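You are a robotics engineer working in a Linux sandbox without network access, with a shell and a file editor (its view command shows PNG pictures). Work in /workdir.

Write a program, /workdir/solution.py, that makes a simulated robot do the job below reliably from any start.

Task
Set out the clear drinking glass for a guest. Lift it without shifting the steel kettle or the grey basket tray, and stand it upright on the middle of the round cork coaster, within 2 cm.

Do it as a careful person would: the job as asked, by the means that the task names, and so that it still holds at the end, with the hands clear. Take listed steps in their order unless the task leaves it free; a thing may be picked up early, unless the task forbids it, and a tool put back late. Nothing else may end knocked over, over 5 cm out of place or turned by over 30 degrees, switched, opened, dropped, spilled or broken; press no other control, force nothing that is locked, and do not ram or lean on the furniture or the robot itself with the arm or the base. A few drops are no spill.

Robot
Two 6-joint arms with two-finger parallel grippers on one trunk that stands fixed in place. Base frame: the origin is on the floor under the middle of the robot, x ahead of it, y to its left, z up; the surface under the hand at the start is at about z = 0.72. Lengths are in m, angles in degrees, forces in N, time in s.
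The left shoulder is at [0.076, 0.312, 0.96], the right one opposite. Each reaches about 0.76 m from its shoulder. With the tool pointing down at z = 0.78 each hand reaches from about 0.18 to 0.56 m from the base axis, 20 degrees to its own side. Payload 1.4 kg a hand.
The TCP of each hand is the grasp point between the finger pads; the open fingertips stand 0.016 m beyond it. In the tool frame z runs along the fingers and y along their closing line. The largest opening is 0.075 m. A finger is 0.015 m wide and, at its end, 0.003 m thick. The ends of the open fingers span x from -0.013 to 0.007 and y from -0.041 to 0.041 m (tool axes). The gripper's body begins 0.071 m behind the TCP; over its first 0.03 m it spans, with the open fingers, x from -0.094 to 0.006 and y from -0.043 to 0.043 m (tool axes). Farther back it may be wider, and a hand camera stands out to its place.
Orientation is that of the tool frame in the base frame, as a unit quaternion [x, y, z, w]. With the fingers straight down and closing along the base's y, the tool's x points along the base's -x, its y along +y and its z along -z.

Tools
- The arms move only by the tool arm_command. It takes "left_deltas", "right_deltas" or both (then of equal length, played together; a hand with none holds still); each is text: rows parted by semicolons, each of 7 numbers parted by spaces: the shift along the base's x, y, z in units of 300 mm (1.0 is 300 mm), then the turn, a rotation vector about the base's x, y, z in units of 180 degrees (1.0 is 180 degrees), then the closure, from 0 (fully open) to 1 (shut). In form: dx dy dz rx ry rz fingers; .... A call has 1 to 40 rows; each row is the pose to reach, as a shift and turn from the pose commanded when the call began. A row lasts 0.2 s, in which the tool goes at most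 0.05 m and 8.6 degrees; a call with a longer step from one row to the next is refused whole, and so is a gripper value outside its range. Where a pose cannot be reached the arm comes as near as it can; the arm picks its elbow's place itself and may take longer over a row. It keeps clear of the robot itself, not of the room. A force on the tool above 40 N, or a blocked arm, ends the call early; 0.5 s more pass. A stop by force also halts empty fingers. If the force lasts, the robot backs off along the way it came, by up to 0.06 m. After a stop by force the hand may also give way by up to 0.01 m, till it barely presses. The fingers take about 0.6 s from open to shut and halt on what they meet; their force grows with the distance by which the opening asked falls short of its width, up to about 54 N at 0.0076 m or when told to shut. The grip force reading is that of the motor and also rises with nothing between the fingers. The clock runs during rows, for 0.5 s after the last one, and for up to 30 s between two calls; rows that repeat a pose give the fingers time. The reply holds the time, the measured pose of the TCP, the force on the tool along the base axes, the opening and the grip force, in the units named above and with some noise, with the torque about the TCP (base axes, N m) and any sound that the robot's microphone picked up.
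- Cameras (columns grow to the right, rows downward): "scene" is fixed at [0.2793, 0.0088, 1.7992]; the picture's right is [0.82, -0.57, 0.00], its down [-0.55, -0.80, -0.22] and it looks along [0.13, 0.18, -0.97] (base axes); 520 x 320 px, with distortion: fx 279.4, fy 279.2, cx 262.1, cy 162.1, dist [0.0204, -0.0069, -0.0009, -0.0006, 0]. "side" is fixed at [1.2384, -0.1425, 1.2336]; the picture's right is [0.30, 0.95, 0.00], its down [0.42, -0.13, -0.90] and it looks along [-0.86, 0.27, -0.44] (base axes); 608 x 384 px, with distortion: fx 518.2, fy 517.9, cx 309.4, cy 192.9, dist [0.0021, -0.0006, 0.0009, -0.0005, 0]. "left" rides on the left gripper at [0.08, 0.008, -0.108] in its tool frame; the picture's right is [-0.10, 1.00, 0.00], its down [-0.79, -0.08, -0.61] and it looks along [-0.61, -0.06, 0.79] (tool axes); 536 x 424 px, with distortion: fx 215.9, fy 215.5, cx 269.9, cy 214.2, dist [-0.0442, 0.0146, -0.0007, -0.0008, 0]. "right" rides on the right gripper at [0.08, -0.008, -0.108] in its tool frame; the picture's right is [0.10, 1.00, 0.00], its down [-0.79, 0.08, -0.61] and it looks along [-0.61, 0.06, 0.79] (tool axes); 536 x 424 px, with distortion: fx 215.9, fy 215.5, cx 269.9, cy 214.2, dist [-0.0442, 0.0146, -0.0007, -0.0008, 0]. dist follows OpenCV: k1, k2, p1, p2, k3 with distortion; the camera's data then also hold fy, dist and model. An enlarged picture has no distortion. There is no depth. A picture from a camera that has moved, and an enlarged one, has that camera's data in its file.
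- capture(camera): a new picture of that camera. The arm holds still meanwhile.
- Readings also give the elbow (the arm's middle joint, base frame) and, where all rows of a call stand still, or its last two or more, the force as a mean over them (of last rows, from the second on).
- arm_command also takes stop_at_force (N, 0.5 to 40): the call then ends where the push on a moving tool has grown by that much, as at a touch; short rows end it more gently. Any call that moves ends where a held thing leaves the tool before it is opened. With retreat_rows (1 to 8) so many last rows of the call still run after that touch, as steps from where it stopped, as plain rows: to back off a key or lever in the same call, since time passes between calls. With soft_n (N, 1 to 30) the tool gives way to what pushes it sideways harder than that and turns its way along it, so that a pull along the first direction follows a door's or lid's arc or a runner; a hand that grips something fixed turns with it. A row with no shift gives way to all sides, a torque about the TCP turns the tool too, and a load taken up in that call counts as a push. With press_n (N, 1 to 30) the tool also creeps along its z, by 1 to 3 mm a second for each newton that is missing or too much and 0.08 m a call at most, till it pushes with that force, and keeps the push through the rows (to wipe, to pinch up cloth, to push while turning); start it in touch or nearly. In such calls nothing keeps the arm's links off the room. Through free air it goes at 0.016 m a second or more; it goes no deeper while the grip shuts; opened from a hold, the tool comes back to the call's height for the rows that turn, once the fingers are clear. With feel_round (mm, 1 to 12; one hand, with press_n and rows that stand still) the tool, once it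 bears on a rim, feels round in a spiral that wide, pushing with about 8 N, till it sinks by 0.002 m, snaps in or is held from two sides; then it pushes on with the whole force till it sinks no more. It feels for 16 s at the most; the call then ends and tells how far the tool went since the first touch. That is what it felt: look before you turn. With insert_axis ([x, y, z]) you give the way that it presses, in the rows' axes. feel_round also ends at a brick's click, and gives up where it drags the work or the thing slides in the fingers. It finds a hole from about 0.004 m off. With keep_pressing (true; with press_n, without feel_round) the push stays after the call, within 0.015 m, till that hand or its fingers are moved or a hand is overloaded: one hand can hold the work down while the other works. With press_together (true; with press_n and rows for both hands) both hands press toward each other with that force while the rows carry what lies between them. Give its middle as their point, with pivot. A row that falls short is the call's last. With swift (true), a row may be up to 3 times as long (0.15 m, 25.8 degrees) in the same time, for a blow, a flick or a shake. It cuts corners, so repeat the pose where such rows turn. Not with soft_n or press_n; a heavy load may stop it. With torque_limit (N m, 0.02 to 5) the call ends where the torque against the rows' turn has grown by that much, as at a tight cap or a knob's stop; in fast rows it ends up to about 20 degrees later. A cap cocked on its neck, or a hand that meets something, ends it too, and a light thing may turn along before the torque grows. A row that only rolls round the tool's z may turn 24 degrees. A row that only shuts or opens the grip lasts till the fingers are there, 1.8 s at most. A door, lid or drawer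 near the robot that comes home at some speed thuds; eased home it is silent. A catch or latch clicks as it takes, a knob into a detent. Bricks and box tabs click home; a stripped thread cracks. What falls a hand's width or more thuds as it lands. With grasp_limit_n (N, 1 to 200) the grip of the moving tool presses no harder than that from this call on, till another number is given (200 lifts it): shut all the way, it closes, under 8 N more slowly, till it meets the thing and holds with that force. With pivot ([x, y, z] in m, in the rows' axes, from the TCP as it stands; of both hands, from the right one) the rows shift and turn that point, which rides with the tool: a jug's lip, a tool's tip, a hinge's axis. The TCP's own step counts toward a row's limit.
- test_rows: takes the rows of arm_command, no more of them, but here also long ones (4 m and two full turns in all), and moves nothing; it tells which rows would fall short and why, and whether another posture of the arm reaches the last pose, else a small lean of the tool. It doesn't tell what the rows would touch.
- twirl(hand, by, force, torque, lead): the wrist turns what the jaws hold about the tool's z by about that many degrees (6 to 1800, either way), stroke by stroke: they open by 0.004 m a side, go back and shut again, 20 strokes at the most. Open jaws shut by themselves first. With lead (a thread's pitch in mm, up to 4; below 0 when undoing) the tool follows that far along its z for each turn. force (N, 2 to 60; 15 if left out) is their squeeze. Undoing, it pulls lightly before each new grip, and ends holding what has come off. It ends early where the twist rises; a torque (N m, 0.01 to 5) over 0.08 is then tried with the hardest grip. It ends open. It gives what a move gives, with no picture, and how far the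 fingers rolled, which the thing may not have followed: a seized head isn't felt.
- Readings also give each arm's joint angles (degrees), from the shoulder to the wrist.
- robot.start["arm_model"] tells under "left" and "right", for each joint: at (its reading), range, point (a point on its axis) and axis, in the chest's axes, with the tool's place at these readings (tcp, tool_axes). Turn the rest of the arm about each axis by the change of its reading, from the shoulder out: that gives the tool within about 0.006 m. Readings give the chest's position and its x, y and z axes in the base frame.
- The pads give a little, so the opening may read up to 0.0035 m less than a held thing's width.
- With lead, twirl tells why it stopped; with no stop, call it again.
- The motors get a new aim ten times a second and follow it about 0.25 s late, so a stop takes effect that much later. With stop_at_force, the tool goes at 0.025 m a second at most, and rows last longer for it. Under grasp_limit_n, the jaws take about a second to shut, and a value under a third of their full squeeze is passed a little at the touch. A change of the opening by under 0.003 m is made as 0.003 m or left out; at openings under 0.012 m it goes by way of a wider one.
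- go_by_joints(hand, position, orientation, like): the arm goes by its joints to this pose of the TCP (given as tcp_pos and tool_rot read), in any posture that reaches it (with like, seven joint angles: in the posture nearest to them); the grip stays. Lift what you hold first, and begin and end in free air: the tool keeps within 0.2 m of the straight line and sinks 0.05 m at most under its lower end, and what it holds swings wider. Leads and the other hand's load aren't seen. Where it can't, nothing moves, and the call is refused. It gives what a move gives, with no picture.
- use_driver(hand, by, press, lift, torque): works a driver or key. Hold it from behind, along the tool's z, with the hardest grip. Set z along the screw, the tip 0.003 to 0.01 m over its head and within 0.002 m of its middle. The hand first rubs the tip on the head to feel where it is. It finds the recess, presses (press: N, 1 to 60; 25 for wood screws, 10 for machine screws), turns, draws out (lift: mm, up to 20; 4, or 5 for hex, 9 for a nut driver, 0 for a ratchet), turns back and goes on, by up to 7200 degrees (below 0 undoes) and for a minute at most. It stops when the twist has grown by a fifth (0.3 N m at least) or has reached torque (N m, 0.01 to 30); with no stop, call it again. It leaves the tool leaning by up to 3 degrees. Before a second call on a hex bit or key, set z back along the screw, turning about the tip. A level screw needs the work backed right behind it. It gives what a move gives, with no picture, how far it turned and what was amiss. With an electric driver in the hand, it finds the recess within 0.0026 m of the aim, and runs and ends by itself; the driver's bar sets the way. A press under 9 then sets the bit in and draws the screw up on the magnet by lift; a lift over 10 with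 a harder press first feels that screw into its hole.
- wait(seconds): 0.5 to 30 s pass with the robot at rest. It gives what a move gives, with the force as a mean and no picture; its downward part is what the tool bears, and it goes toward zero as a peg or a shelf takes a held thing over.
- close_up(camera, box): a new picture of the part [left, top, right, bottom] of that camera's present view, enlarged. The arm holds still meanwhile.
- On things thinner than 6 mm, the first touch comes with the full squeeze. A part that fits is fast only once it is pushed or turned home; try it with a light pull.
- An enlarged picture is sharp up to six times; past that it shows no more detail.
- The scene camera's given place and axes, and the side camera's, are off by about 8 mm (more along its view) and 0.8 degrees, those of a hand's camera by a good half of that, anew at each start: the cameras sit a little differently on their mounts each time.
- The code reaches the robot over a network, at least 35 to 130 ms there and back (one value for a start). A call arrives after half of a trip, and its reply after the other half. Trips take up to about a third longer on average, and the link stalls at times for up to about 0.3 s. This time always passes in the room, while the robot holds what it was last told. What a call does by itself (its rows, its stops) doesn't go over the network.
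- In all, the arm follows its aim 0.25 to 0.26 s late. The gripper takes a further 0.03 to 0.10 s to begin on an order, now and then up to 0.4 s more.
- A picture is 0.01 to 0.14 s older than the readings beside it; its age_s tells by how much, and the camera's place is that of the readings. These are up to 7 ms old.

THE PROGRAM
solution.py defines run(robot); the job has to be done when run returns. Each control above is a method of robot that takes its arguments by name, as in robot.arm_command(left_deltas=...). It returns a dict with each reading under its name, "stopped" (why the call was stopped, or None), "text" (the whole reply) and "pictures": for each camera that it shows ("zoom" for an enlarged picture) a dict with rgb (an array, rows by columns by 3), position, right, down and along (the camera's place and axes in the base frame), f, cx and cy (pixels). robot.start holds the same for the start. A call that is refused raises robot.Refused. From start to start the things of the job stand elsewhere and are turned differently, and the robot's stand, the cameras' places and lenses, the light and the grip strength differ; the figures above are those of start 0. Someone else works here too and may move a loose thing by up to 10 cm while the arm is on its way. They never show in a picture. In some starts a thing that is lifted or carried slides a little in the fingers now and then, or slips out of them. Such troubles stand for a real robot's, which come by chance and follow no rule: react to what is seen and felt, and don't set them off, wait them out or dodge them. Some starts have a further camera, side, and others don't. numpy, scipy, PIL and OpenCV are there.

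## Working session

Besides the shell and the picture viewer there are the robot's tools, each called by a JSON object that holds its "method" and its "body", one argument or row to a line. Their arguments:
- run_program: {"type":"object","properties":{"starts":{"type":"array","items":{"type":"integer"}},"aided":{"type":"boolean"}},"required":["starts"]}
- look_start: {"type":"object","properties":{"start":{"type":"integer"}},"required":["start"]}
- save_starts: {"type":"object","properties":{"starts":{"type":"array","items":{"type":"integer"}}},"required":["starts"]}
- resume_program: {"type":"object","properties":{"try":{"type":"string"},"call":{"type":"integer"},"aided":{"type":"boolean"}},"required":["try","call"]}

Start 0 reads:
t: 0.0
left_tcp_pos: [0.3297, 0.529, 0.9217]
left_tool_rot: [-0.002, 1.0, 0.008, 0.004]
left_force: [0.2, -0.6, 0.7]
left_ft_torque: [0.01, 0.03, -0.01]
left_width: 0.0749
left_grip_force: 0.2
left_joint angles: [-35.9, 25.9, 0.0, 85.9, 67.4, 90.5, -35.7]
left_elbow: [0.1699, 0.3789, 1.198]
right_tcp_pos: [0.3493, -0.1808, 0.9208]
right_tool_rot: [0.0, 1.0, 0.004, -0.002]
right_force: [0.1, -0.1, -0.4]
right_ft_torque: [-0.01, 0.0, -0.01]
right_width: 0.0749
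right_grip_force: 0.0
right_joint angles: [19.5, 19.1, 0.0, 95.7, 65.2, 89.5, 19.4]
right_elbow: [0.1597, -0.2649, 1.2089]
chest position: [-0.0001, -0.0001, 0.9602]
chest axes: [[1.0, 0.0, 0.0], [0.0, 1.0, 0.0], [0.0, 0.0, 1.0]]
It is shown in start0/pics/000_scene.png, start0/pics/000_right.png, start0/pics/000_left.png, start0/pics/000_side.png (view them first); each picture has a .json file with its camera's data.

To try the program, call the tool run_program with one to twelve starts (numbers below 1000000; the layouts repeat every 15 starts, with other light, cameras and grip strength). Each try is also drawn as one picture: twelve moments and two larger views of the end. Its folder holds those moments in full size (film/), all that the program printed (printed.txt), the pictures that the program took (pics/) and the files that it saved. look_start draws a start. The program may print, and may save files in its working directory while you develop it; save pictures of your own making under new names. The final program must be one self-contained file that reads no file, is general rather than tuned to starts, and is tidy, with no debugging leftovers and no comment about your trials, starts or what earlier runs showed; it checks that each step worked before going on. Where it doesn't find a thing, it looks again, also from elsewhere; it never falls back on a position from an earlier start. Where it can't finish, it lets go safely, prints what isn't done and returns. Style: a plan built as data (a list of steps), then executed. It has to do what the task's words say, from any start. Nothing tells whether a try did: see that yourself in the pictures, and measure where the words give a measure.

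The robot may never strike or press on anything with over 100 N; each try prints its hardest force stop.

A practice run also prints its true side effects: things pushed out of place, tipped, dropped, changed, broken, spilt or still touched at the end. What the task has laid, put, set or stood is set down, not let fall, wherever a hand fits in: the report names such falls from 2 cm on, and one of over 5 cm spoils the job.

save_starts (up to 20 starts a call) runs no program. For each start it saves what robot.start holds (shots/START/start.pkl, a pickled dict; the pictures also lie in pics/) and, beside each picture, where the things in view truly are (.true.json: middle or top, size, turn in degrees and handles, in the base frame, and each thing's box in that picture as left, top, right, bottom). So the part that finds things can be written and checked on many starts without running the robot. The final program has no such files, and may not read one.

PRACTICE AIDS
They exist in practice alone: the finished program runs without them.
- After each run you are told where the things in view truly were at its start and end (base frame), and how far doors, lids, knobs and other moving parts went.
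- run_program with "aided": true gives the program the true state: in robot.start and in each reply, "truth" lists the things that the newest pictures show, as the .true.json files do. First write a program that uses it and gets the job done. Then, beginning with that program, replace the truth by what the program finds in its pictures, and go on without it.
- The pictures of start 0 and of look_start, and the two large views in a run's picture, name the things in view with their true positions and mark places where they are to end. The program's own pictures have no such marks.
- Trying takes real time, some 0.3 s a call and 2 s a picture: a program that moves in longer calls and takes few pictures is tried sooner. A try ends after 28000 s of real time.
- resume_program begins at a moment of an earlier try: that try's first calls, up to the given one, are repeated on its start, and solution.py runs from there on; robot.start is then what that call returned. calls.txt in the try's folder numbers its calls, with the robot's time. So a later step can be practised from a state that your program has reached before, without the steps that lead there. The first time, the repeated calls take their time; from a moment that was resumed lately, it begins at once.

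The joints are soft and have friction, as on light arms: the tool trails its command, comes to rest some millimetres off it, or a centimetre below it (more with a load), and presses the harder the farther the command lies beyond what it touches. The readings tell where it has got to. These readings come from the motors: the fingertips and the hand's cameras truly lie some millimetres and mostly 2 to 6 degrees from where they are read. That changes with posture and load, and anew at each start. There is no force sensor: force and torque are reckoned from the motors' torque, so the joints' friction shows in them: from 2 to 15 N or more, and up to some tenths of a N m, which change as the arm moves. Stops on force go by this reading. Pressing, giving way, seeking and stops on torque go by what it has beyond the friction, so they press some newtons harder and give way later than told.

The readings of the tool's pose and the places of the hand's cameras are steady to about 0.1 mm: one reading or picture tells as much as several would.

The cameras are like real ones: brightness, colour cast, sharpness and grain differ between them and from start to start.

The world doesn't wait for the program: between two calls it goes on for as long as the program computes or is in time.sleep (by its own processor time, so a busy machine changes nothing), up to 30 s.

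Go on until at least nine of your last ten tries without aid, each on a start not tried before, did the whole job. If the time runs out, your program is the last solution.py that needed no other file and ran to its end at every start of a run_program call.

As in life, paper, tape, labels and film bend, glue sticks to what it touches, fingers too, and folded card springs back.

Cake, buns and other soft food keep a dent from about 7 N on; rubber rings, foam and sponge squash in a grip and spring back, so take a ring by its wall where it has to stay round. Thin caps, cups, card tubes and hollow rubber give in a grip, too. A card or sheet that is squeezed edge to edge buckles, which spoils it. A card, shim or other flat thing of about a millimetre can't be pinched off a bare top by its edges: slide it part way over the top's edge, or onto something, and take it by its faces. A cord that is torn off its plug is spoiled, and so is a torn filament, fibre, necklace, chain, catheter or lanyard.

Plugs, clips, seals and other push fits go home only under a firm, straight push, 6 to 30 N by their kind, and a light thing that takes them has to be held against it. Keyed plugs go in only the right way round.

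```bash
cd /workdir; ls -laR . | head -50; for f in start0/pics/*.json; do echo $f; cat $f; echo; done; nproc; python3 -c "import cv2, scipy, numpy, sys; print(cv2.__version__, scipy.__version__, numpy.__version__, sys.version)"
```

```text
.:
total 16
drwxr-xr-x  4 agent agent 4096 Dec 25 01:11 .
drwxr-xr-x 22 root  root  4096 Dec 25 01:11 ..
drwxr-xr-x  2 agent agent 4096 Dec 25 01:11 pics
drwxr-xr-x  3 agent agent 4096 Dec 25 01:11 start0

./pics:
total 8
drwxr-xr-x 2 agent agent 4096 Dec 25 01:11 .
drwxr-xr-x 4 agent agent 4096 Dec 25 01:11 ..

./start0:
total 12
drwxr-xr-x 3 agent agent 4096 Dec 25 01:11 .
drwxr-xr-x 4 agent agent 4096 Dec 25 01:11 ..
drwxr-xr-x 2 agent agent 4096 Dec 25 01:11 pics

./start0/pics:
total 1196
drwxr-xr-x 2 agent agent   4096 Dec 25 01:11 .
drwxr-xr-x 3 agent agent   4096 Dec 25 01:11 ..
-rw-r--r-- 1 agent agent    277 Jan  1  1970 000_left.json
-rw-r--r-- 1 agent agent 313815 Jan  1  1970 000_left.png
-rw-r--r-- 1 agent agent    279 Jan  1  1970 000_right.json
-rw-r--r-- 1 agent agent 311144 Jan  1  1970 000_right.png
-rw-r--r-- 1 agent agent    275 Jan  1  1970 000_scene.json
-rw-r--r-- 1 agent agent 236766 Jan  1  1970 000_scene.png
-rw-r--r-- 1 agent agent    276 Jan  1  1970 000_side.json
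-rw-r--r-- 1 agent agent 334630 Jan  1  1970 000_side.png
start0/pics/000_left.json
{"position": [0.2499, 0.5345, 1.0297], "right": [0.0939, 0.9955, 0.0165], "down": [0.7827, -0.0841, 0.6168], "along": [0.6154, -0.045, -0.787], "f": 215.9, "cx": 269.9, "cy": 214.2, "fy": 215.5, "dist": [-0.0442, 0.0146, -0.0007, -0.0008, 0], "model": "radial", "age_s": 0.118}
start0/pics/000_right.json
{"position": [0.2709, -0.1893, 1.0297], "right": [-0.0987, 0.9951, 0.0074], "down": [0.7879, 0.0736, 0.6113], "along": [0.6077, 0.0662, -0.7914], "f": 215.9, "cx": 269.9, "cy": 214.2, "fy": 215.5, "dist": [-0.0442, 0.0146, -0.0007, -0.0008, 0], "model": "radial", "age_s": 0.116}
start0/pics/000_scene.json
{"position": [0.2793, 0.0088, 1.7992], "right": [0.825, -0.5651, 0.0], "down": [-0.5509, -0.8042, -0.2231], "along": [0.1261, 0.184, -0.9748], "f": 279.4, "cx": 262.1, "cy": 162.1, "fy": 279.2, "dist": [0.0204, -0.0069, -0.0009, -0.0006, 0], "model": "radial", "age_s": 0.11}
start0/pics/000_side.json
{"position": [1.2384, -0.1425, 1.2336], "right": [0.302, 0.9533, 0.0], "down": [0.4188, -0.1327, -0.8984], "along": [-0.8564, 0.2713, -0.4393], "f": 518.2, "cx": 309.4, "cy": 192.9, "fy": 517.9, "dist": [0.0021, -0.0006, 0.0009, -0.0005, 0], "model": "radial", "age_s": 0.104}
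2
4.12.0 1.16.1 2.3.5 3.13.15 (main, Aug  5 2026, 12:25:43) [GCC 15.3.0]
```

View /workdir/start0/pics/000_scene.png

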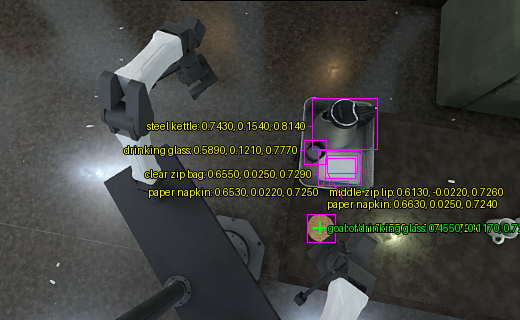

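View /workdir/start0/pics/000_right.png

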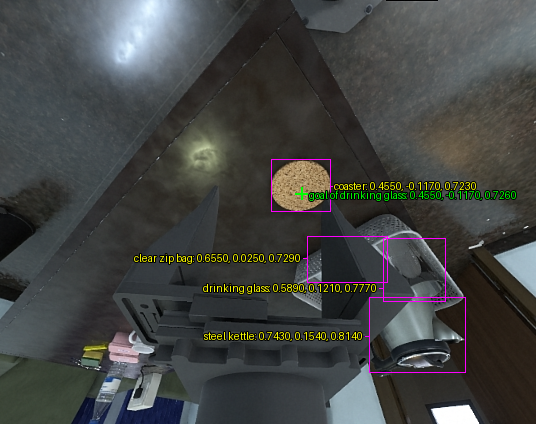

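View /workdir/start0/pics/000_left.png

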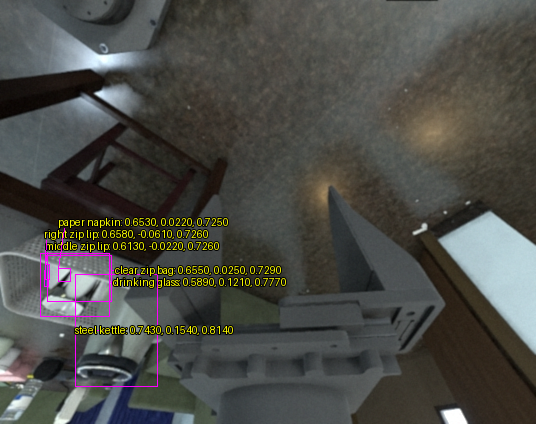

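View /workdir/start0/pics/000_side.png

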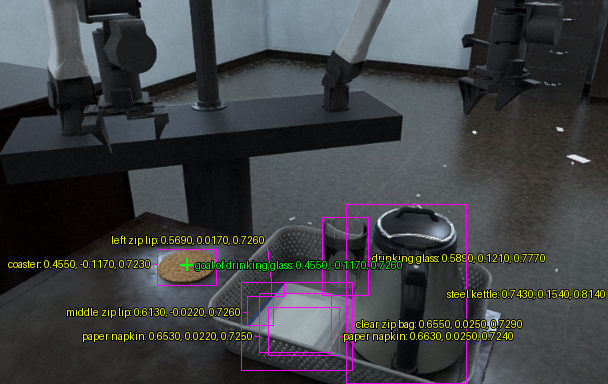

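{"method": "save_starts", "body": {
  "starts": [0,1,2,3,4,5,6,7,8,9,10,11,12,13,14,15,16,17,18,19]
}}

```text
shots/0: start.pkl, pics/000_scene.true.json, pics/000_right.true.json, pics/000_left.true.json, pics/000_side.true.json
shots/1: start.pkl, pics/000_scene.true.json, pics/000_right.true.json, pics/000_left.true.json, pics/000_side.true.json
shots/2: start.pkl, pics/000_scene.true.json, pics/000_right.true.json, pics/000_left.true.json, pics/000_side.true.json
shots/3: start.pkl, pics/000_scene.true.json, pics/000_right.true.json, pics/000_left.true.json, pics/000_side.true.json
shots/4: start.pkl, pics/000_scene.true.json, pics/000_right.true.json, pics/000_left.true.json, pics/000_side.true.json
shots/5: start.pkl, pics/000_scene.true.json, pics/000_right.true.json, pics/000_left.true.json, pics/000_side.true.json
shots/6: start.pkl, pics/000_scene.true.json, pics/000_right.true.json, pics/000_left.true.json, pics/000_side.true.json
shots/7: start.pkl, pics/000_scene.true.json, pics/000_right.true.json, pics/000_left.true.json, pics/000_side.true.json
shots/8: start.pkl, pics/000_scene.true.json, pics/000_right.true.json, pics/000_left.true.json, pics/000_side.true.json
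shots/9: start.pkl, pics/000_scene.true.json, pics/000_right.true.json, pics/000_left.true.json, pics/000_side.true.json
shots/10: start.pkl, pics/000_scene.true.json, pics/000_right.true.json, pics/000_left.true.json, pics/000_side.true.json
shots/11: start.pkl, pics/000_scene.true.json, pics/000_right.true.json, pics/000_left.true.json, pics/000_side.true.json
shots/12: start.pkl, pics/000_scene.true.json, pics/000_right.true.json, pics/000_left.true.json, pics/000_side.true.json
shots/13: start.pkl, pics/000_scene.true.json, pics/000_right.true.json, pics/000_left.true.json, pics/000_side.true.json
shots/14: start.pkl, pics/000_scene.true.json, pics/000_right.true.json, pics/000_left.true.json, pics/000_side.true.json
shots/15: start.pkl, pics/000_scene.true.json, pics/000_right.true.json, pics/000_left.true.json, pics/000_side.true.json
shots/16: start.pkl, pics/000_scene.true.json, pics/000_right.true.json, pics/000_left.true.json, pics/000_side.true.json
shots/17: start.pkl, pics/000_scene.true.json, pics/000_right.true.json, pics/000_left.true.json, pics/000_side.true.json
shots/18: start.pkl, pics/000_scene.true.json, pics/000_right.true.json, pics/000_left.true.json, pics/000_side.true.json
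shots/19: start.pkl, pics/000_scene.true.json, pics/000_right.true.json, pics/000_left.true.json, pics/000_side.true.json
```

```bash
cd /workdir; ls shots/0 shots/0/pics; cat shots/0/pics/000_scene.true.json; echo; python3 -c "
import pickle, pprint
d=pickle.load(open('shots/0/start.pkl','rb'))
for k,v in d.items():
    if k=='pictures':
        for c,p in v.items(): print(c,{a:(b if a!='rgb' else b.shape) for a,b in p.items()})
    else: print(k); pprint.pprint(v)
"
```

```text
shots/0:
pics
start.pkl

shots/0/pics:
000_left.json
000_left.png
000_left.true.json
000_right.json
000_right.png
000_right.true.json
000_scene.json
000_scene.png
000_scene.true.json
000_side.json
000_side.png
000_side.true.json
{"time_s": 0.0, "things": [{"name": "drinking glass", "centre": [0.589, 0.121, 0.777], "size": [0.072, 0.07, 0.108], "yaw": -35.0, "tilt": 0, "foot_top_z": [0.723, 0.831], "box": [304, 140, 326, 164]}, {"name": "coaster", "top": [0.455, -0.117, 0.726], "size": [0.08, 0.08], "yaw": -77.0}, {"name": "steel kettle", "centre": [0.743, 0.154, 0.814], "size": [0.215, 0.165, 0.182], "yaw": -28.0, "tilt": 0, "foot_top_z": [0.723, 0.905], "handles": [[0.827, 0.109, 0.821]], "box": [312, 98, 377, 149]}, {"name": "coaster", "centre": [0.455, -0.117, 0.723], "size": [0.1, 0.1, 0.006], "yaw": -77.0, "tilt": 0, "foot_top_z": [0.72, 0.726], "box": [307, 214, 335, 242]}, {"name": "left zip lip", "centre": [0.569, 0.017, 0.726], "size": [0.038, 0.005, 0.002], "yaw": -41.0, "tilt": 0, "foot_top_z": [0.725, 0.727]}, {"name": "middle zip lip", "centre": [0.613, -0.022, 0.726], "size": [0.074, 0.005, 0.002], "yaw": -41.0, "tilt": 0, "foot_top_z": [0.725, 0.727], "box": [329, 181, 348, 185]}, {"name": "right zip lip", "centre": [0.658, -0.061, 0.726], "size": [0.038, 0.005, 0.002], "yaw": -41.0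, "tilt": 0, "foot_top_z": [0.725, 0.727]}, {"name": "clear zip bag", "centre": [0.655, 0.025, 0.729], "corners": [[0.759, 0.02, 0.723], [0.635, 0.128, 0.723], [0.553, 0.034, 0.725], [0.678, -0.074, 0.725]], "top_z": 0.741, "box": [318, 150, 361, 185]}, {"name": "paper napkin", "centre": [0.653, 0.022, 0.725], "corners": [[0.722, 0.016, 0.725], [0.628, 0.087, 0.725], [0.584, 0.028, 0.724], [0.678, -0.043, 0.725]], "top_z": 0.725, "own_corners": [[0.584, 0.028, 0.724], [0.678, -0.043, 0.725], [0.722, 0.016, 0.725], [0.628, 0.087, 0.725]], "lies_open": 1.0, "box": [325, 158, 355, 178]}, {"name": "paper napkin", "centre": [0.663, 0.025, 0.724], "corners": [[0.731, 0.01, 0.724], [0.647, 0.093, 0.724], [0.595, 0.041, 0.724], [0.678, -0.043, 0.724]], "top_z": 0.724, "own_corners": [[0.595, 0.041, 0.724], [0.678, -0.043, 0.724], [0.731, 0.01, 0.724], [0.647, 0.093, 0.724]], "lies_open": 1.0, "box": [327, 155, 357, 173]}]}
stopped
None
text
('t: 0.0\n'
 'left_tcp_pos: [0.3297, 0.529, 0.9217]\n'
 'left_tool_rot: [-0.002, 1.0, 0.008, 0.004]\n'
 'left_force: [0.2, -0.6, 0.7]\n'
 'left_ft_torque: [0.01, 0.03, -0.01]\n'
 'left_width: 0.0749\n'
 'left_grip_force: 0.2\n'
 'left_joint angles: [-35.9, 25.9, 0.0, 85.9, 67.4, 90.5, -35.7]\n'
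 'left_elbow: [0.1699, 0.3789, 1.198]\n'
 'right_tcp_pos: [0.3493, -0.1808, 0.9208]\n'
 'right_tool_rot: [0.0, 1.0, 0.004, -0.002]\n'
 'right_force: [0.1, -0.1, -0.4]\n'
 'right_ft_torque: [-0.01, 0.0, -0.01]\n'
 'right_width: 0.0749\n'
 'right_grip_force: 0.0\n'
 'right_joint angles: [19.5, 19.1, 0.0, 95.7, 65.2, 89.5, 19.4]\n'
 'right_elbow: [0.1597, -0.2649, 1.2089]\n'
 'chest position: [-0.0001, -0.0001, 0.9602]\n'
 'chest axes: [[1.0, 0.0, 0.0], [0.0, 1.0, 0.0], [0.0, 0.0, 1.0]]')
t
0.0
left_tcp_pos
[0.3297, 0.529, 0.9217]
left_tool_rot
[-0.002, 1.0, 0.008, 0.004]
left_force
[0.2, -0.6, 0.7]
left_ft_torque
[0.01, 0.03, -0.01]
left_width
0.0749
left_grip_force
0.2
left_joint angles
[-35.9, 25.9, 0.0, 85.9, 67.4, 90.5, -35.7]
left_elbow
[0.1699, 0.3789, 1.198]
right_tcp_pos
[0.3493, -0.1808, 0.9208]
right_tool_rot
[0.0, 1.0, 0.004, -0.002]
right_force
[0.1, -0.1, -0.4]
right_ft_torque
[-0.01, 0.0, -0.01]
right_width
0.0749
right_grip_force
0.0
right_joint angles
[19.5, 19.1, 0.0, 95.7, 65.2, 89.5, 19.4]
right_elbow
[0.1597, -0.2649, 1.2089]
chest position
[-0.0001, -0.0001, 0.9602]
chest axes
[[1.0, 0.0, 0.0], [0.0, 1.0, 0.0], [0.0, 0.0, 1.0]]
scene {'position': array([0.2793, 0.0088, 1.7992]), 'right': array([ 0.825 , -0.5651,  0.    ]), 'down': array([-0.5509, -0.8042, -0.2231]), 'along': array([ 0.1261,  0.184 , -0.9748]), 'f': 279.4, 'cx': 262.1, 'cy': 162.1, 'fy': 279.2, 'dist': array([ 0.0204, -0.0069, -0.0009, -0.0006,  0.    ]), 'model': 'radial', 'age_s': 0.11, 'rgb': (320, 520, 3)}
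right {'position': array([ 0.2709, -0.1893,  1.0297]), 'right': array([-0.0987,  0.9951,  0.0074]), 'down': array([0.7879, 0.0736, 0.6113]), 'along': array([ 0.6077,  0.0662, -0.7914]), 'f': 215.9, 'cx': 269.9, 'cy': 214.2, 'fy': 215.5, 'dist': array([-0.0442,  0.0146, -0.0007, -0.0008,  0.    ]), 'model': 'radial', 'age_s': 0.116, 'rgb': (424, 536, 3)}
left {'position': array([0.2499, 0.5345, 1.0297]), 'right': array([0.0939, 0.9955, 0.0165]), 'down': array([ 0.7827, -0.0841,  0.6168]), 'along': array([ 0.6154, -0.045 , -0.787 ]), 'f': 215.9, 'cx': 269.9, 'cy': 214.2, 'fy': 215.5, 'dist': array([-0.0442,  0.0146, -0.0007, -0.0008,  0.    ]), 'model': 'radial', 'age_s': 0.118, 'rgb': (424, 536, 3)}
side {'position': array([ 1.2384, -0.1425,  1.2336]), 'right': array([0.302 , 0.9533, 0.    ]), 'down': array([ 0.4188, -0.1327, -0.8984]), 'along': array([-0.8564,  0.2713, -0.4393]), 'f': 518.2, 'cx': 309.4, 'cy': 192.9, 'fy': 517.9, 'dist': array([ 0.0021, -0.0006,  0.0009, -0.0005,  0.    ]), 'model': 'radial', 'age_s': 0.104, 'rgb': (384, 608, 3)}
arm_model
{'left': {'at': [-35.9, 25.87, 0.0, 85.92, 67.38, 90.55, -35.74],
          'axis': [[0.0, 0.0, -1.0],
                   [-0.5863, 0.8101, 0.0],
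                   [0.0, 0.0, 0.0],
                   [-0.5863, 0.8101, 0.0],
                   [-0.5863, 0.8101, 0.0],
                   [0.81, 0.5863, 0.0145],
                   [-0.0061, -0.0162, 0.9999]],
          'point': [[0.06, 0.3, -0.0409],
                    [0.0762, 0.3117, 0.0],
                    [0.0762, 0.3117, 0.0],
                    [0.1695, 0.3792, 0.2375],
                    [0.3719, 0.5257, 0.2023],
                    [0.4047, 0.5495, 0.1289],
                    [0.3729, 0.5269, 0.093]],
          'range': [[-148.0, 173.0],
                    [-88.0, 118.0],
                    [0.0, 0.0],
                    [2.0, 175.0],
                    [-88.0, 88.0],
                    [2.0, 178.0],
                    [-118.0, 118.0]],
          'slides': [False, False, False, False, False, False, False],
          'tcp': [0.3297, 0.5289, -0.0382],
          'tool_axes': [[-1.0, -0.0028, -0.0062],
                        [-0.0029, 0.9999, 0.0162],
                        [0.0061, 0.0162, -0.9999]]},
 'right': {'at': [19.47, 19.11, 0.0, 95.68, 65.22, 89.53, 19.43],
           'axis': [[0.0, 0.0, 1.0],
                    [-0.3334, 0.9428, 0.0],
                    [0.0, 0.0, 0.0],
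                    [-0.3334, 0.9428, 0.0],
                    [-0.3334, 0.9428, 0.0],
                    [-0.9428, -0.3334, 0.0002],
                    [-0.0029, 0.0076, -1.0]],
           'point': [[0.06, -0.3, -0.0409],
                     [0.0788, -0.2933, 0.0],
                     [0.0788, -0.2933, 0.0],
                     [0.1603, -0.2645, 0.2495],
                     [0.3937, -0.182, 0.2012],
                     [0.431, -0.1688, 0.1272],
                     [0.3936, -0.1817, 0.0919]],
           'range': [[-148.0, 173.0],
                     [-88.0, 118.0],
                     [0.0, 0.0],
                     [2.0, 175.0],
                     [-88.0, 88.0],
                     [2.0, 178.0],
                     [-118.0, 118.0]],
           'slides': [False, False, False, False, False, False, False],
           'tcp': [0.3492, -0.1808, -0.039],
           'tool_axes': [[-1.0, -0.0007, 0.0029],
                         [-0.0007, 1.0, 0.0076],
                         [-0.0029, 0.0076, -1.0]]}}
```

```bash
cd /workdir; python3 -c "
import pickle, json,glob
for s in range(20):
    d=pickle.load(open(f'shots/{s}/start.pkl','rb'))
    print(s, d['left_tcp_pos'], d['right_tcp_pos'], d['chest position'], [(c,p['rgb'].shape, [round(x,2) for x in p['position']]) for c,p in d['pictures'].items() if c in ('scene','side')])
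    seen={}
    for f in glob.glob(f'shots/{s}/pics/*.true.json'):
        t=json.load(open(f))
        if isinstance(t,dict): t=t.get('things',t)
        for o in t:
            seen[o['name']]=o
    for n,o in seen.items():
        if 'zip' in n or 'napkin' in n: continue
        print('    ',{k:v for k,v in o.items() if k!='box'})
"
```

```text
0 [0.3297, 0.529, 0.9217] [0.3493, -0.1808, 0.9208] [-0.0001, -0.0001, 0.9602] [('scene', (320, 520, 3), [np.float64(0.28), np.float64(0.01), np.float64(1.8)]), ('side', (384, 608, 3), [np.float64(1.24), np.float64(-0.14), np.float64(1.23)])]
     {'name': 'drinking glass', 'centre': [0.589, 0.121, 0.777], 'size': [0.072, 0.07, 0.108], 'yaw': -35.0, 'tilt': 0, 'foot_top_z': [0.723, 0.831]}
     {'name': 'coaster', 'centre': [0.455, -0.117, 0.723], 'size': [0.1, 0.1, 0.006], 'yaw': -77.0, 'tilt': 0, 'foot_top_z': [0.72, 0.726]}
     {'name': 'steel kettle', 'centre': [0.743, 0.154, 0.814], 'size': [0.215, 0.165, 0.182], 'yaw': -28.0, 'tilt': 0, 'foot_top_z': [0.723, 0.905], 'handles': [[0.827, 0.109, 0.821]]}
1 [0.319, 0.0974, 0.959] [0.2858, -0.1735, 0.9908] [0.0001, 0.0, 0.9598] [('scene', (320, 520, 3), [np.float64(0.47), np.float64(-0.13), np.float64(1.7)]), ('side', (384, 608, 3), [np.float64(1.23), np.float64(-0.47), np.float64(1.06)])]
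     {'name': 'drinking glass', 'centre': [0.624, 0.086, 0.777], 'size': [0.072, 0.07, 0.108], 'yaw': -35.0, 'tilt': 0, 'foot_top_z': [0.723, 0.831]}
     {'name': 'coaster', 'centre': [0.617, -0.234, 0.723], 'size': [0.1, 0.1, 0.006], 'yaw': 101.0, 'tilt': 0, 'foot_top_z': [0.72, 0.726]}
     {'name': 'steel kettle', 'centre': [0.779, 0.118, 0.814], 'size': [0.215, 0.165, 0.182], 'yaw': -28.0, 'tilt': 0, 'foot_top_z': [0.723, 0.905], 'handles': [[0.862, 0.074, 0.821]]}
     {'name': 'kettle lid', 'centre': [0.762, 0.127, 0.899], 'handles': [[0.743, 0.137, 0.913]], 'moves': 'turns', 'axis': [0.47, 0.88, 0.0], 'pivot': [0.807, 0.103, 0.901], 'now': -0.0, 'shut_open': [0.0, 82.0]}
2 [0.2724, 0.4497, 0.955] [0.3474, -0.1886, 0.9712] [0.0001, -0.0001, 0.9598] [('scene', (320, 520, 3), [np.float64(0.47), np.float64(0.27), np.float64(1.81)]), ('side', (384, 608, 3), [np.float64(1.29), np.float64(-0.07), np.float64(1.16)])]
     {'name': 'drinking glass', 'centre': [0.589, 0.121, 0.777], 'size': [0.072, 0.07, 0.108], 'yaw': -35.0, 'tilt': 0, 'foot_top_z': [0.723, 0.831]}
     {'name': 'coaster', 'centre': [0.486, -0.192, 0.723], 'size': [0.1, 0.1, 0.006], 'yaw': 16.0, 'tilt': 0, 'foot_top_z': [0.72, 0.726]}
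     {'name': 'steel kettle', 'centre': [0.743, 0.154, 0.814], 'size': [0.215, 0.165, 0.182], 'yaw': -28.0, 'tilt': 0, 'foot_top_z': [0.723, 0.905], 'handles': [[0.827, 0.109, 0.821]]}
3 [0.3146, 0.5427, 0.9236] [0.3607, -0.1569, 0.9473] [-0.0001, -0.0001, 0.96] [('scene', (320, 520, 3), [np.float64(0.37), np.float64(-0.0), np.float64(1.8)]), ('side', (384, 608, 3), [np.float64(1.3), np.float64(-0.02), np.float64(1.15)])]
     {'name': 'drinking glass', 'centre': [0.589, 0.121, 0.777], 'size': [0.072, 0.07, 0.108], 'yaw': -35.0, 'tilt': 0, 'foot_top_z': [0.723, 0.831]}
     {'name': 'coaster', 'centre': [0.432, -0.056, 0.723], 'size': [0.1, 0.1, 0.006], 'yaw': 126.0, 'tilt': 0, 'foot_top_z': [0.72, 0.726]}
     {'name': 'steel kettle', 'centre': [0.743, 0.154, 0.814], 'size': [0.215, 0.165, 0.182], 'yaw': -28.0, 'tilt': 0, 'foot_top_z': [0.723, 0.905], 'handles': [[0.827, 0.109, 0.821]]}
4 [0.3574, 0.1659, 0.9208] [0.3757, -0.1185, 0.921] [0.0003, -0.0002, 0.96] [('scene', (320, 520, 3), [np.float64(0.78), np.float64(0.17), np.float64(1.69)]), ('side', (384, 608, 3), [np.float64(1.08), np.float64(-0.51), np.float64(1.22)])]
     {'name': 'drinking glass', 'centre': [0.589, 0.121, 0.777], 'size': [0.072, 0.07, 0.108], 'yaw': -35.0, 'tilt': 0, 'foot_top_z': [0.723, 0.831]}
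     {'name': 'coaster', 'centre': [0.433, -0.109, 0.723], 'size': [0.1, 0.1, 0.006], 'yaw': -74.0, 'tilt': 0, 'foot_top_z': [0.72, 0.726]}
     {'name': 'steel kettle', 'centre': [0.743, 0.154, 0.814], 'size': [0.215, 0.165, 0.182], 'yaw': -28.0, 'tilt': 0, 'foot_top_z': [0.723, 0.905], 'handles': [[0.827, 0.109, 0.821]]}
     {'name': 'kettle lid', 'centre': [0.726, 0.163, 0.899], 'handles': [[0.708, 0.173, 0.913]], 'moves': 'turns', 'axis': [0.47, 0.88, 0.0], 'pivot': [0.771, 0.139, 0.901], 'now': -0.0, 'shut_open': [0.0, 82.0]}
     {'name': 'grey basket tray', 'centre': [0.684, 0.103, 0.754], 'size': [0.271, 0.352, 0.069], 'yaw': -41.0, 'tilt': 0, 'foot_top_z': [0.72, 0.789], 'handles': [[0.571, -0.03, 0.78], [0.797, 0.235, 0.78]]}
5 [0.3578, 0.4901, 0.9224] [0.3788, -0.2524, 0.9209] [0.0001, 0.0001, 0.9598] [('scene', (320, 520, 3), [np.float64(0.68), np.float64(0.26), np.float64(1.74)]), ('side', (384, 608, 3), [np.float64(1.13), np.float64(-0.49), np.float64(1.06)])]
     {'name': 'drinking glass', 'centre': [0.589, 0.121, 0.777], 'size': [0.072, 0.07, 0.108], 'yaw': -35.0, 'tilt': 0, 'foot_top_z': [0.723, 0.831]}
     {'name': 'coaster', 'centre': [0.548, -0.275, 0.723], 'size': [0.1, 0.1, 0.006], 'yaw': -131.0, 'tilt': 0, 'foot_top_z': [0.72, 0.726]}
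     {'name': 'steel kettle', 'centre': [0.743, 0.154, 0.814], 'size': [0.215, 0.165, 0.182], 'yaw': -28.0, 'tilt': 0, 'foot_top_z': [0.723, 0.905], 'handles': [[0.827, 0.109, 0.821]]}
6 [0.272, -0.0292, 0.9523] [0.3169, -0.3503, 0.9841] [-0.0, -0.0, 0.9601] [('scene', (320, 520, 3), [np.float64(0.23), np.float64(-0.18), np.float64(1.73)]), ('side', (384, 608, 3), [np.float64(1.03), np.float64(0.26), np.float64(1.22)])]
     {'name': 'drinking glass', 'centre': [0.552, -0.331, 0.777], 'size': [0.072, 0.07, 0.108], 'yaw': -80.0, 'tilt': 0, 'foot_top_z': [0.723, 0.831]}
     {'name': 'coaster', 'centre': [0.282, -0.387, 0.723], 'size': [0.1, 0.1, 0.006], 'yaw': -1.0, 'tilt': 0, 'foot_top_z': [0.72, 0.726]}
     {'name': 'steel kettle', 'centre': [0.684, -0.417, 0.814], 'size': [0.215, 0.165, 0.182], 'yaw': -73.0, 'tilt': 0, 'foot_top_z': [0.723, 0.905], 'handles': [[0.712, -0.508, 0.821]]}
     {'name': 'kettle lid', 'centre': [0.679, -0.399, 0.899], 'handles': [[0.672, -0.379, 0.913]], 'moves': 'turns', 'axis': [0.96, 0.29, 0.0], 'pivot': [0.694, -0.447, 0.901], 'now': -0.0, 'shut_open': [0.0, 82.0]}
     {'name': 'grey basket tray', 'centre': [0.606, -0.411, 0.754], 'size': [0.271, 0.352, 0.069], 'yaw': -86.0, 'tilt': 0, 'foot_top_z': [0.72, 0.789], 'handles': [[0.432, -0.425, 0.78], [0.779, -0.398, 0.78]]}
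     {'name': 'kettle switch', 'centre': [0.707, -0.491, 0.905], 'handles': [[0.709, -0.499, 0.908]], 'moves': 'turns', 'axis': [0.96, 0.29, 0.0], 'pivot': [0.703, -0.478, 0.903], 'now': 0.0, 'shut_open': [0.0, 14.0]}
7 [0.3173, 0.099, 0.9685] [0.3541, -0.1718, 0.9211] [-0.0, -0.0001, 0.96] [('scene', (320, 520, 3), [np.float64(0.66), np.float64(-0.23), np.float64(1.68)]), ('side', (384, 608, 3), [np.float64(0.09), np.float64(0.63), np.float64(1.17)])]
     {'name': 'drinking glass', 'centre': [0.624, 0.086, 0.777], 'size': [0.072, 0.07, 0.108], 'yaw': -35.0, 'tilt': 0, 'foot_top_z': [0.723, 0.831]}
     {'name': 'coaster', 'centre': [0.581, -0.25, 0.723], 'size': [0.1, 0.1, 0.006], 'yaw': 166.0, 'tilt': 0, 'foot_top_z': [0.72, 0.726]}
     {'name': 'steel kettle', 'centre': [0.779, 0.118, 0.814], 'size': [0.215, 0.165, 0.182], 'yaw': -28.0, 'tilt': 0, 'foot_top_z': [0.723, 0.905], 'handles': [[0.862, 0.074, 0.821]]}
8 [0.3577, 0.4774, 0.9423] [0.3279, -0.2177, 1.0011] [0.0001, 0.0001, 0.96] [('scene', (320, 520, 3), [np.float64(0.38), np.float64(0.21), np.float64(1.82)]), ('side', (384, 608, 3), [np.float64(1.35), np.float64(-0.66), np.float64(1.36)])]
     {'name': 'drinking glass', 'centre': [0.553, 0.086, 0.777], 'size': [0.072, 0.07, 0.108], 'yaw': -35.0, 'tilt': 0, 'foot_top_z': [0.723, 0.831]}
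     {'name': 'coaster', 'centre': [0.342, -0.23, 0.723], 'size': [0.1, 0.1, 0.006], 'yaw': -150.0, 'tilt': 0, 'foot_top_z': [0.72, 0.726]}
     {'name': 'steel kettle', 'centre': [0.708, 0.118, 0.814], 'size': [0.215, 0.165, 0.182], 'yaw': -28.0, 'tilt': 0, 'foot_top_z': [0.723, 0.905], 'handles': [[0.792, 0.074, 0.821]]}
9 [0.2802, 0.4431, 0.9657] [0.3057, -0.133, 0.9567] [-0.0001, -0.0, 0.9601] [('scene', (320, 520, 3), [np.float64(0.42), np.float64(0.37), np.float64(1.8)]), ('side', (384, 608, 3), [np.float64(1.02), np.float64(-0.56), np.float64(1.2)])]
     {'name': 'drinking glass', 'centre': [0.589, 0.121, 0.777], 'size': [0.072, 0.07, 0.108], 'yaw': -35.0, 'tilt': 0, 'foot_top_z': [0.723, 0.831]}
     {'name': 'coaster', 'centre': [0.424, -0.231, 0.723], 'size': [0.1, 0.1, 0.006], 'yaw': -127.0, 'tilt': 0, 'foot_top_z': [0.72, 0.726]}
     {'name': 'steel kettle', 'centre': [0.743, 0.154, 0.814], 'size': [0.215, 0.165, 0.182], 'yaw': -28.0, 'tilt': 0, 'foot_top_z': [0.723, 0.905], 'handles': [[0.827, 0.109, 0.821]]}
10 [0.3409, 0.5057, 0.9229] [0.2915, -0.1629, 0.9873] [0.0001, -0.0, 0.9601] [('scene', (320, 520, 3), [np.float64(0.67), np.float64(0.01), np.float64(1.74)]), ('side', (384, 608, 3), [np.float64(1.46), np.float64(-0.34), np.float64(1.34)])]
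     {'name': 'drinking glass', 'centre': [0.518, 0.121, 0.777], 'size': [0.072, 0.07, 0.108], 'yaw': -35.0, 'tilt': 0, 'foot_top_z': [0.723, 0.831]}
     {'name': 'coaster', 'centre': [0.421, -0.182, 0.723], 'size': [0.1, 0.1, 0.006], 'yaw': -12.0, 'tilt': 0, 'foot_top_z': [0.72, 0.726]}
     {'name': 'steel kettle', 'centre': [0.673, 0.154, 0.814], 'size': [0.215, 0.165, 0.182], 'yaw': -28.0, 'tilt': 0, 'foot_top_z': [0.723, 0.905], 'handles': [[0.756, 0.109, 0.821]]}
11 [0.3415, 0.5154, 0.9225] [0.3068, -0.1331, 0.9647] [0.0, -0.0, 0.96] [('scene', (320, 520, 3), [np.float64(0.12), np.float64(0.27), np.float64(1.77)]), ('side', (384, 608, 3), [np.float64(0.84), np.float64(-0.65), np.float64(1.21)])]
     {'name': 'drinking glass', 'centre': [0.589, 0.121, 0.777], 'size': [0.072, 0.07, 0.108], 'yaw': -35.0, 'tilt': 0, 'foot_top_z': [0.723, 0.831]}
     {'name': 'coaster', 'centre': [0.449, -0.17, 0.723], 'size': [0.1, 0.1, 0.006], 'yaw': 117.0, 'tilt': 0, 'foot_top_z': [0.72, 0.726]}
     {'name': 'steel kettle', 'centre': [0.743, 0.154, 0.814], 'size': [0.215, 0.165, 0.182], 'yaw': -28.0, 'tilt': 0, 'foot_top_z': [0.723, 0.905], 'handles': [[0.827, 0.109, 0.821]]}
12 [0.2565, 0.4705, 0.9727] [0.3044, -0.1345, 0.9573] [0.0002, 0.0, 0.96] [('scene', (320, 520, 3), [np.float64(0.19), np.float64(0.06), np.float64(1.77)]), ('side', (384, 608, 3), [np.float64(1.28), np.float64(-0.68), np.float64(1.31)])]
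     {'name': 'drinking glass', 'centre': [0.589, 0.121, 0.777], 'size': [0.072, 0.07, 0.108], 'yaw': -35.0, 'tilt': 0, 'foot_top_z': [0.723, 0.831]}
     {'name': 'coaster', 'centre': [0.483, -0.08, 0.723], 'size': [0.1, 0.1, 0.006], 'yaw': -150.0, 'tilt': 0, 'foot_top_z': [0.72, 0.726]}
     {'name': 'steel kettle', 'centre': [0.743, 0.154, 0.814], 'size': [0.215, 0.165, 0.182], 'yaw': -28.0, 'tilt': 0, 'foot_top_z': [0.723, 0.905], 'handles': [[0.827, 0.109, 0.821]]}
13 [0.3225, 0.5349, 0.9226] [0.3159, -0.1045, 0.9677] [0.0, 0.0001, 0.9601] [('scene', (320, 520, 3), [np.float64(0.74), np.float64(0.04), np.float64(1.75)]), ('side', (384, 608, 3), [np.float64(0.93), np.float64(-0.53), np.float64(1.25)])]
     {'name': 'drinking glass', 'centre': [0.553, 0.157, 0.777], 'size': [0.072, 0.07, 0.108], 'yaw': -35.0, 'tilt': 0, 'foot_top_z': [0.723, 0.831]}
     {'name': 'coaster', 'centre': [0.385, -0.13, 0.723], 'size': [0.1, 0.1, 0.006], 'yaw': 0.0, 'tilt': 0, 'foot_top_z': [0.72, 0.726]}
     {'name': 'steel kettle', 'centre': [0.708, 0.189, 0.814], 'size': [0.215, 0.165, 0.182], 'yaw': -28.0, 'tilt': 0, 'foot_top_z': [0.723, 0.905], 'handles': [[0.792, 0.145, 0.821]]}
14 [0.2726, 0.4464, 0.9645] [0.3609, -0.1593, 0.9211] [-0.0001, -0.0001, 0.9601] [('scene', (320, 520, 3), [np.float64(0.24), np.float64(0.37), np.float64(1.73)]), ('side', (384, 608, 3), [np.float64(1.29), np.float64(-0.05), np.float64(1.16)])]
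     {'name': 'drinking glass', 'centre': [0.589, 0.121, 0.777], 'size': [0.072, 0.07, 0.108], 'yaw': -35.0, 'tilt': 0, 'foot_top_z': [0.723, 0.831]}
     {'name': 'coaster', 'centre': [0.556, -0.204, 0.723], 'size': [0.1, 0.1, 0.006], 'yaw': -124.0, 'tilt': 0, 'foot_top_z': [0.72, 0.726]}
     {'name': 'steel kettle', 'centre': [0.743, 0.154, 0.814], 'size': [0.215, 0.165, 0.182], 'yaw': -28.0, 'tilt': 0, 'foot_top_z': [0.723, 0.905], 'handles': [[0.827, 0.109, 0.821]]}
15 [0.3294, 0.5286, 0.9174] [0.368, -0.1386, 0.9212] [0.0, -0.0002, 0.96] [('scene', (320, 520, 3), [np.float64(0.49), np.float64(0.23), np.float64(1.81)]), ('side', (384, 608, 3), [np.float64(0.86), np.float64(-0.6), np.float64(1.24)])]
     {'name': 'drinking glass', 'centre': [0.589, 0.121, 0.777], 'size': [0.072, 0.07, 0.108], 'yaw': -35.0, 'tilt': 0, 'foot_top_z': [0.723, 0.831]}
     {'name': 'coaster', 'centre': [0.455, -0.117, 0.723], 'size': [0.1, 0.1, 0.006], 'yaw': -77.0, 'tilt': 0, 'foot_top_z': [0.72, 0.726]}
     {'name': 'steel kettle', 'centre': [0.743, 0.154, 0.814], 'size': [0.215, 0.165, 0.182], 'yaw': -28.0, 'tilt': 0, 'foot_top_z': [0.723, 0.905], 'handles': [[0.827, 0.109, 0.821]]}
     {'name': 'grey basket tray', 'centre': [0.684, 0.103, 0.754], 'size': [0.271, 0.352, 0.069], 'yaw': -41.0, 'tilt': 0, 'foot_top_z': [0.72, 0.789], 'handles': [[0.571, -0.03, 0.78], [0.797, 0.235, 0.78]]}
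16 [0.3531, 0.4909, 0.9218] [0.3531, -0.1771, 0.959] [0.0001, -0.0001, 0.9601] [('scene', (320, 520, 3), [np.float64(0.77), np.float64(0.27), np.float64(1.72)]), ('side', (384, 608, 3), [np.float64(1.27), np.float64(-0.26), np.float64(1.16)])]
     {'name': 'drinking glass', 'centre': [0.624, 0.086, 0.777], 'size': [0.072, 0.07, 0.108], 'yaw': -35.0, 'tilt': 0, 'foot_top_z': [0.723, 0.831]}
     {'name': 'coaster', 'centre': [0.617, -0.234, 0.723], 'size': [0.1, 0.1, 0.006], 'yaw': 101.0, 'tilt': 0, 'foot_top_z': [0.72, 0.726]}
     {'name': 'steel kettle', 'centre': [0.779, 0.118, 0.814], 'size': [0.215, 0.165, 0.182], 'yaw': -28.0, 'tilt': 0, 'foot_top_z': [0.723, 0.905], 'handles': [[0.862, 0.074, 0.821]]}
17 [0.2714, 0.4483, 0.9606] [0.2903, -0.1638, 1.0176] [-0.0001, 0.0001, 0.9598] [('scene', (320, 520, 3), [np.float64(0.24), np.float64(0.15), np.float64(1.8)]), ('side', (384, 608, 3), [np.float64(1.38), np.float64(-0.61), np.float64(1.32)])]
     {'name': 'drinking glass', 'centre': [0.589, 0.121, 0.777], 'size': [0.072, 0.07, 0.108], 'yaw': -35.0, 'tilt': 0, 'foot_top_z': [0.723, 0.831]}
     {'name': 'coaster', 'centre': [0.486, -0.192, 0.723], 'size': [0.1, 0.1, 0.006], 'yaw': 16.0, 'tilt': 0, 'foot_top_z': [0.72, 0.726]}
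     {'name': 'steel kettle', 'centre': [0.743, 0.154, 0.814], 'size': [0.215, 0.165, 0.182], 'yaw': -28.0, 'tilt': 0, 'foot_top_z': [0.723, 0.905], 'handles': [[0.827, 0.109, 0.821]]}
18 [0.2937, 0.1584, 1.0106] [0.3213, -0.0853, 0.9681] [-0.0, 0.0, 0.96] [('scene', (320, 520, 3), [np.float64(0.8), np.float64(0.45), np.float64(1.99)]), ('side', (384, 608, 3), [np.float64(0.82), np.float64(0.8), np.float64(1.16)])]
     {'name': 'drinking glass', 'centre': [0.589, 0.121, 0.777], 'size': [0.072, 0.07, 0.108], 'yaw': -35.0, 'tilt': 0, 'foot_top_z': [0.723, 0.831]}
     {'name': 'coaster', 'centre': [0.432, -0.056, 0.723], 'size': [0.1, 0.1, 0.006], 'yaw': 126.0, 'tilt': 0, 'foot_top_z': [0.72, 0.726]}
     {'name': 'steel kettle', 'centre': [0.743, 0.154, 0.814], 'size': [0.215, 0.165, 0.182], 'yaw': -28.0, 'tilt': 0, 'foot_top_z': [0.723, 0.905], 'handles': [[0.827, 0.109, 0.821]]}
     {'name': 'kettle lid', 'centre': [0.726, 0.163, 0.899], 'handles': [[0.708, 0.173, 0.913]], 'moves': 'turns', 'axis': [0.47, 0.88, 0.0], 'pivot': [0.771, 0.139, 0.901], 'now': -0.0, 'shut_open': [0.0, 82.0]}
19 [0.3567, 0.1688, 0.9467] [0.3604, -0.1609, 0.9209] [0.0, 0.0001, 0.9602] [('scene', (320, 520, 3), [np.float64(0.57), np.float64(0.06), np.float64(1.74)]), ('side', (384, 608, 3), [np.float64(1.18), np.float64(-0.84), np.float64(1.37)])]
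     {'name': 'drinking glass', 'centre': [0.589, 0.121, 0.777], 'size': [0.072, 0.07, 0.108], 'yaw': -35.0, 'tilt': 0, 'foot_top_z': [0.723, 0.831]}
     {'name': 'coaster', 'centre': [0.433, -0.109, 0.723], 'size': [0.1, 0.1, 0.006], 'yaw': -74.0, 'tilt': 0, 'foot_top_z': [0.72, 0.726]}
     {'name': 'steel kettle', 'centre': [0.743, 0.154, 0.814], 'size': [0.215, 0.165, 0.182], 'yaw': -28.0, 'tilt': 0, 'foot_top_z': [0.723, 0.905], 'handles': [[0.827, 0.109, 0.821]]}
     {'name': 'kettle lid', 'centre': [0.726, 0.163, 0.899], 'handles': [[0.708, 0.173, 0.913]], 'moves': 'turns', 'axis': [0.47, 0.88, 0.0], 'pivot': [0.771, 0.139, 0.901], 'now': -0.0, 'shut_open': [0.0, 82.0]}
     {'name': 'grey basket tray', 'centre': [0.684, 0.103, 0.754], 'size': [0.271, 0.352, 0.069], 'yaw': -41.0, 'tilt': 0, 'foot_top_z': [0.72, 0.789], 'handles': [[0.571, -0.03, 0.78], [0.797, 0.235, 0.78]]}
```

```bash
cd /workdir; mkdir -p dev view; cat > dev/montage.py <<'E'
import pickle, sys, numpy as np, cv2
cam=sys.argv[1]; ss=[int(x) for x in sys.argv[3:]]
ims=[]
for s in ss:
    d=pickle.load(open(f'shots/{s}/start.pkl','rb'))
    if cam not in d['pictures']: continue
    im=d['pictures'][cam]['rgb'][:,:,::-1].copy()
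    cv2.putText(im,str(s),(5,20),0,0.7,(0,255,255),2)
    ims.append(im)
n=3
while len(ims)%n: ims.append(ims[0]*0)
cv2.imwrite(sys.argv[2],np.vstack([np.hstack(ims[i:i+n]) for i in range(0,len(ims),n)]))
E
python3 dev/montage.py scene view/scene.png 0 1 2 3 4 5 6 7 8 9 10 11; python3 dev/montage.py side view/side.png 0 1 2 3 4 5 6 7 8;  python3 dev/montage.py right view/right.png 0 1 2 3 4 5 6 7 8
```

```text
(no output)
```

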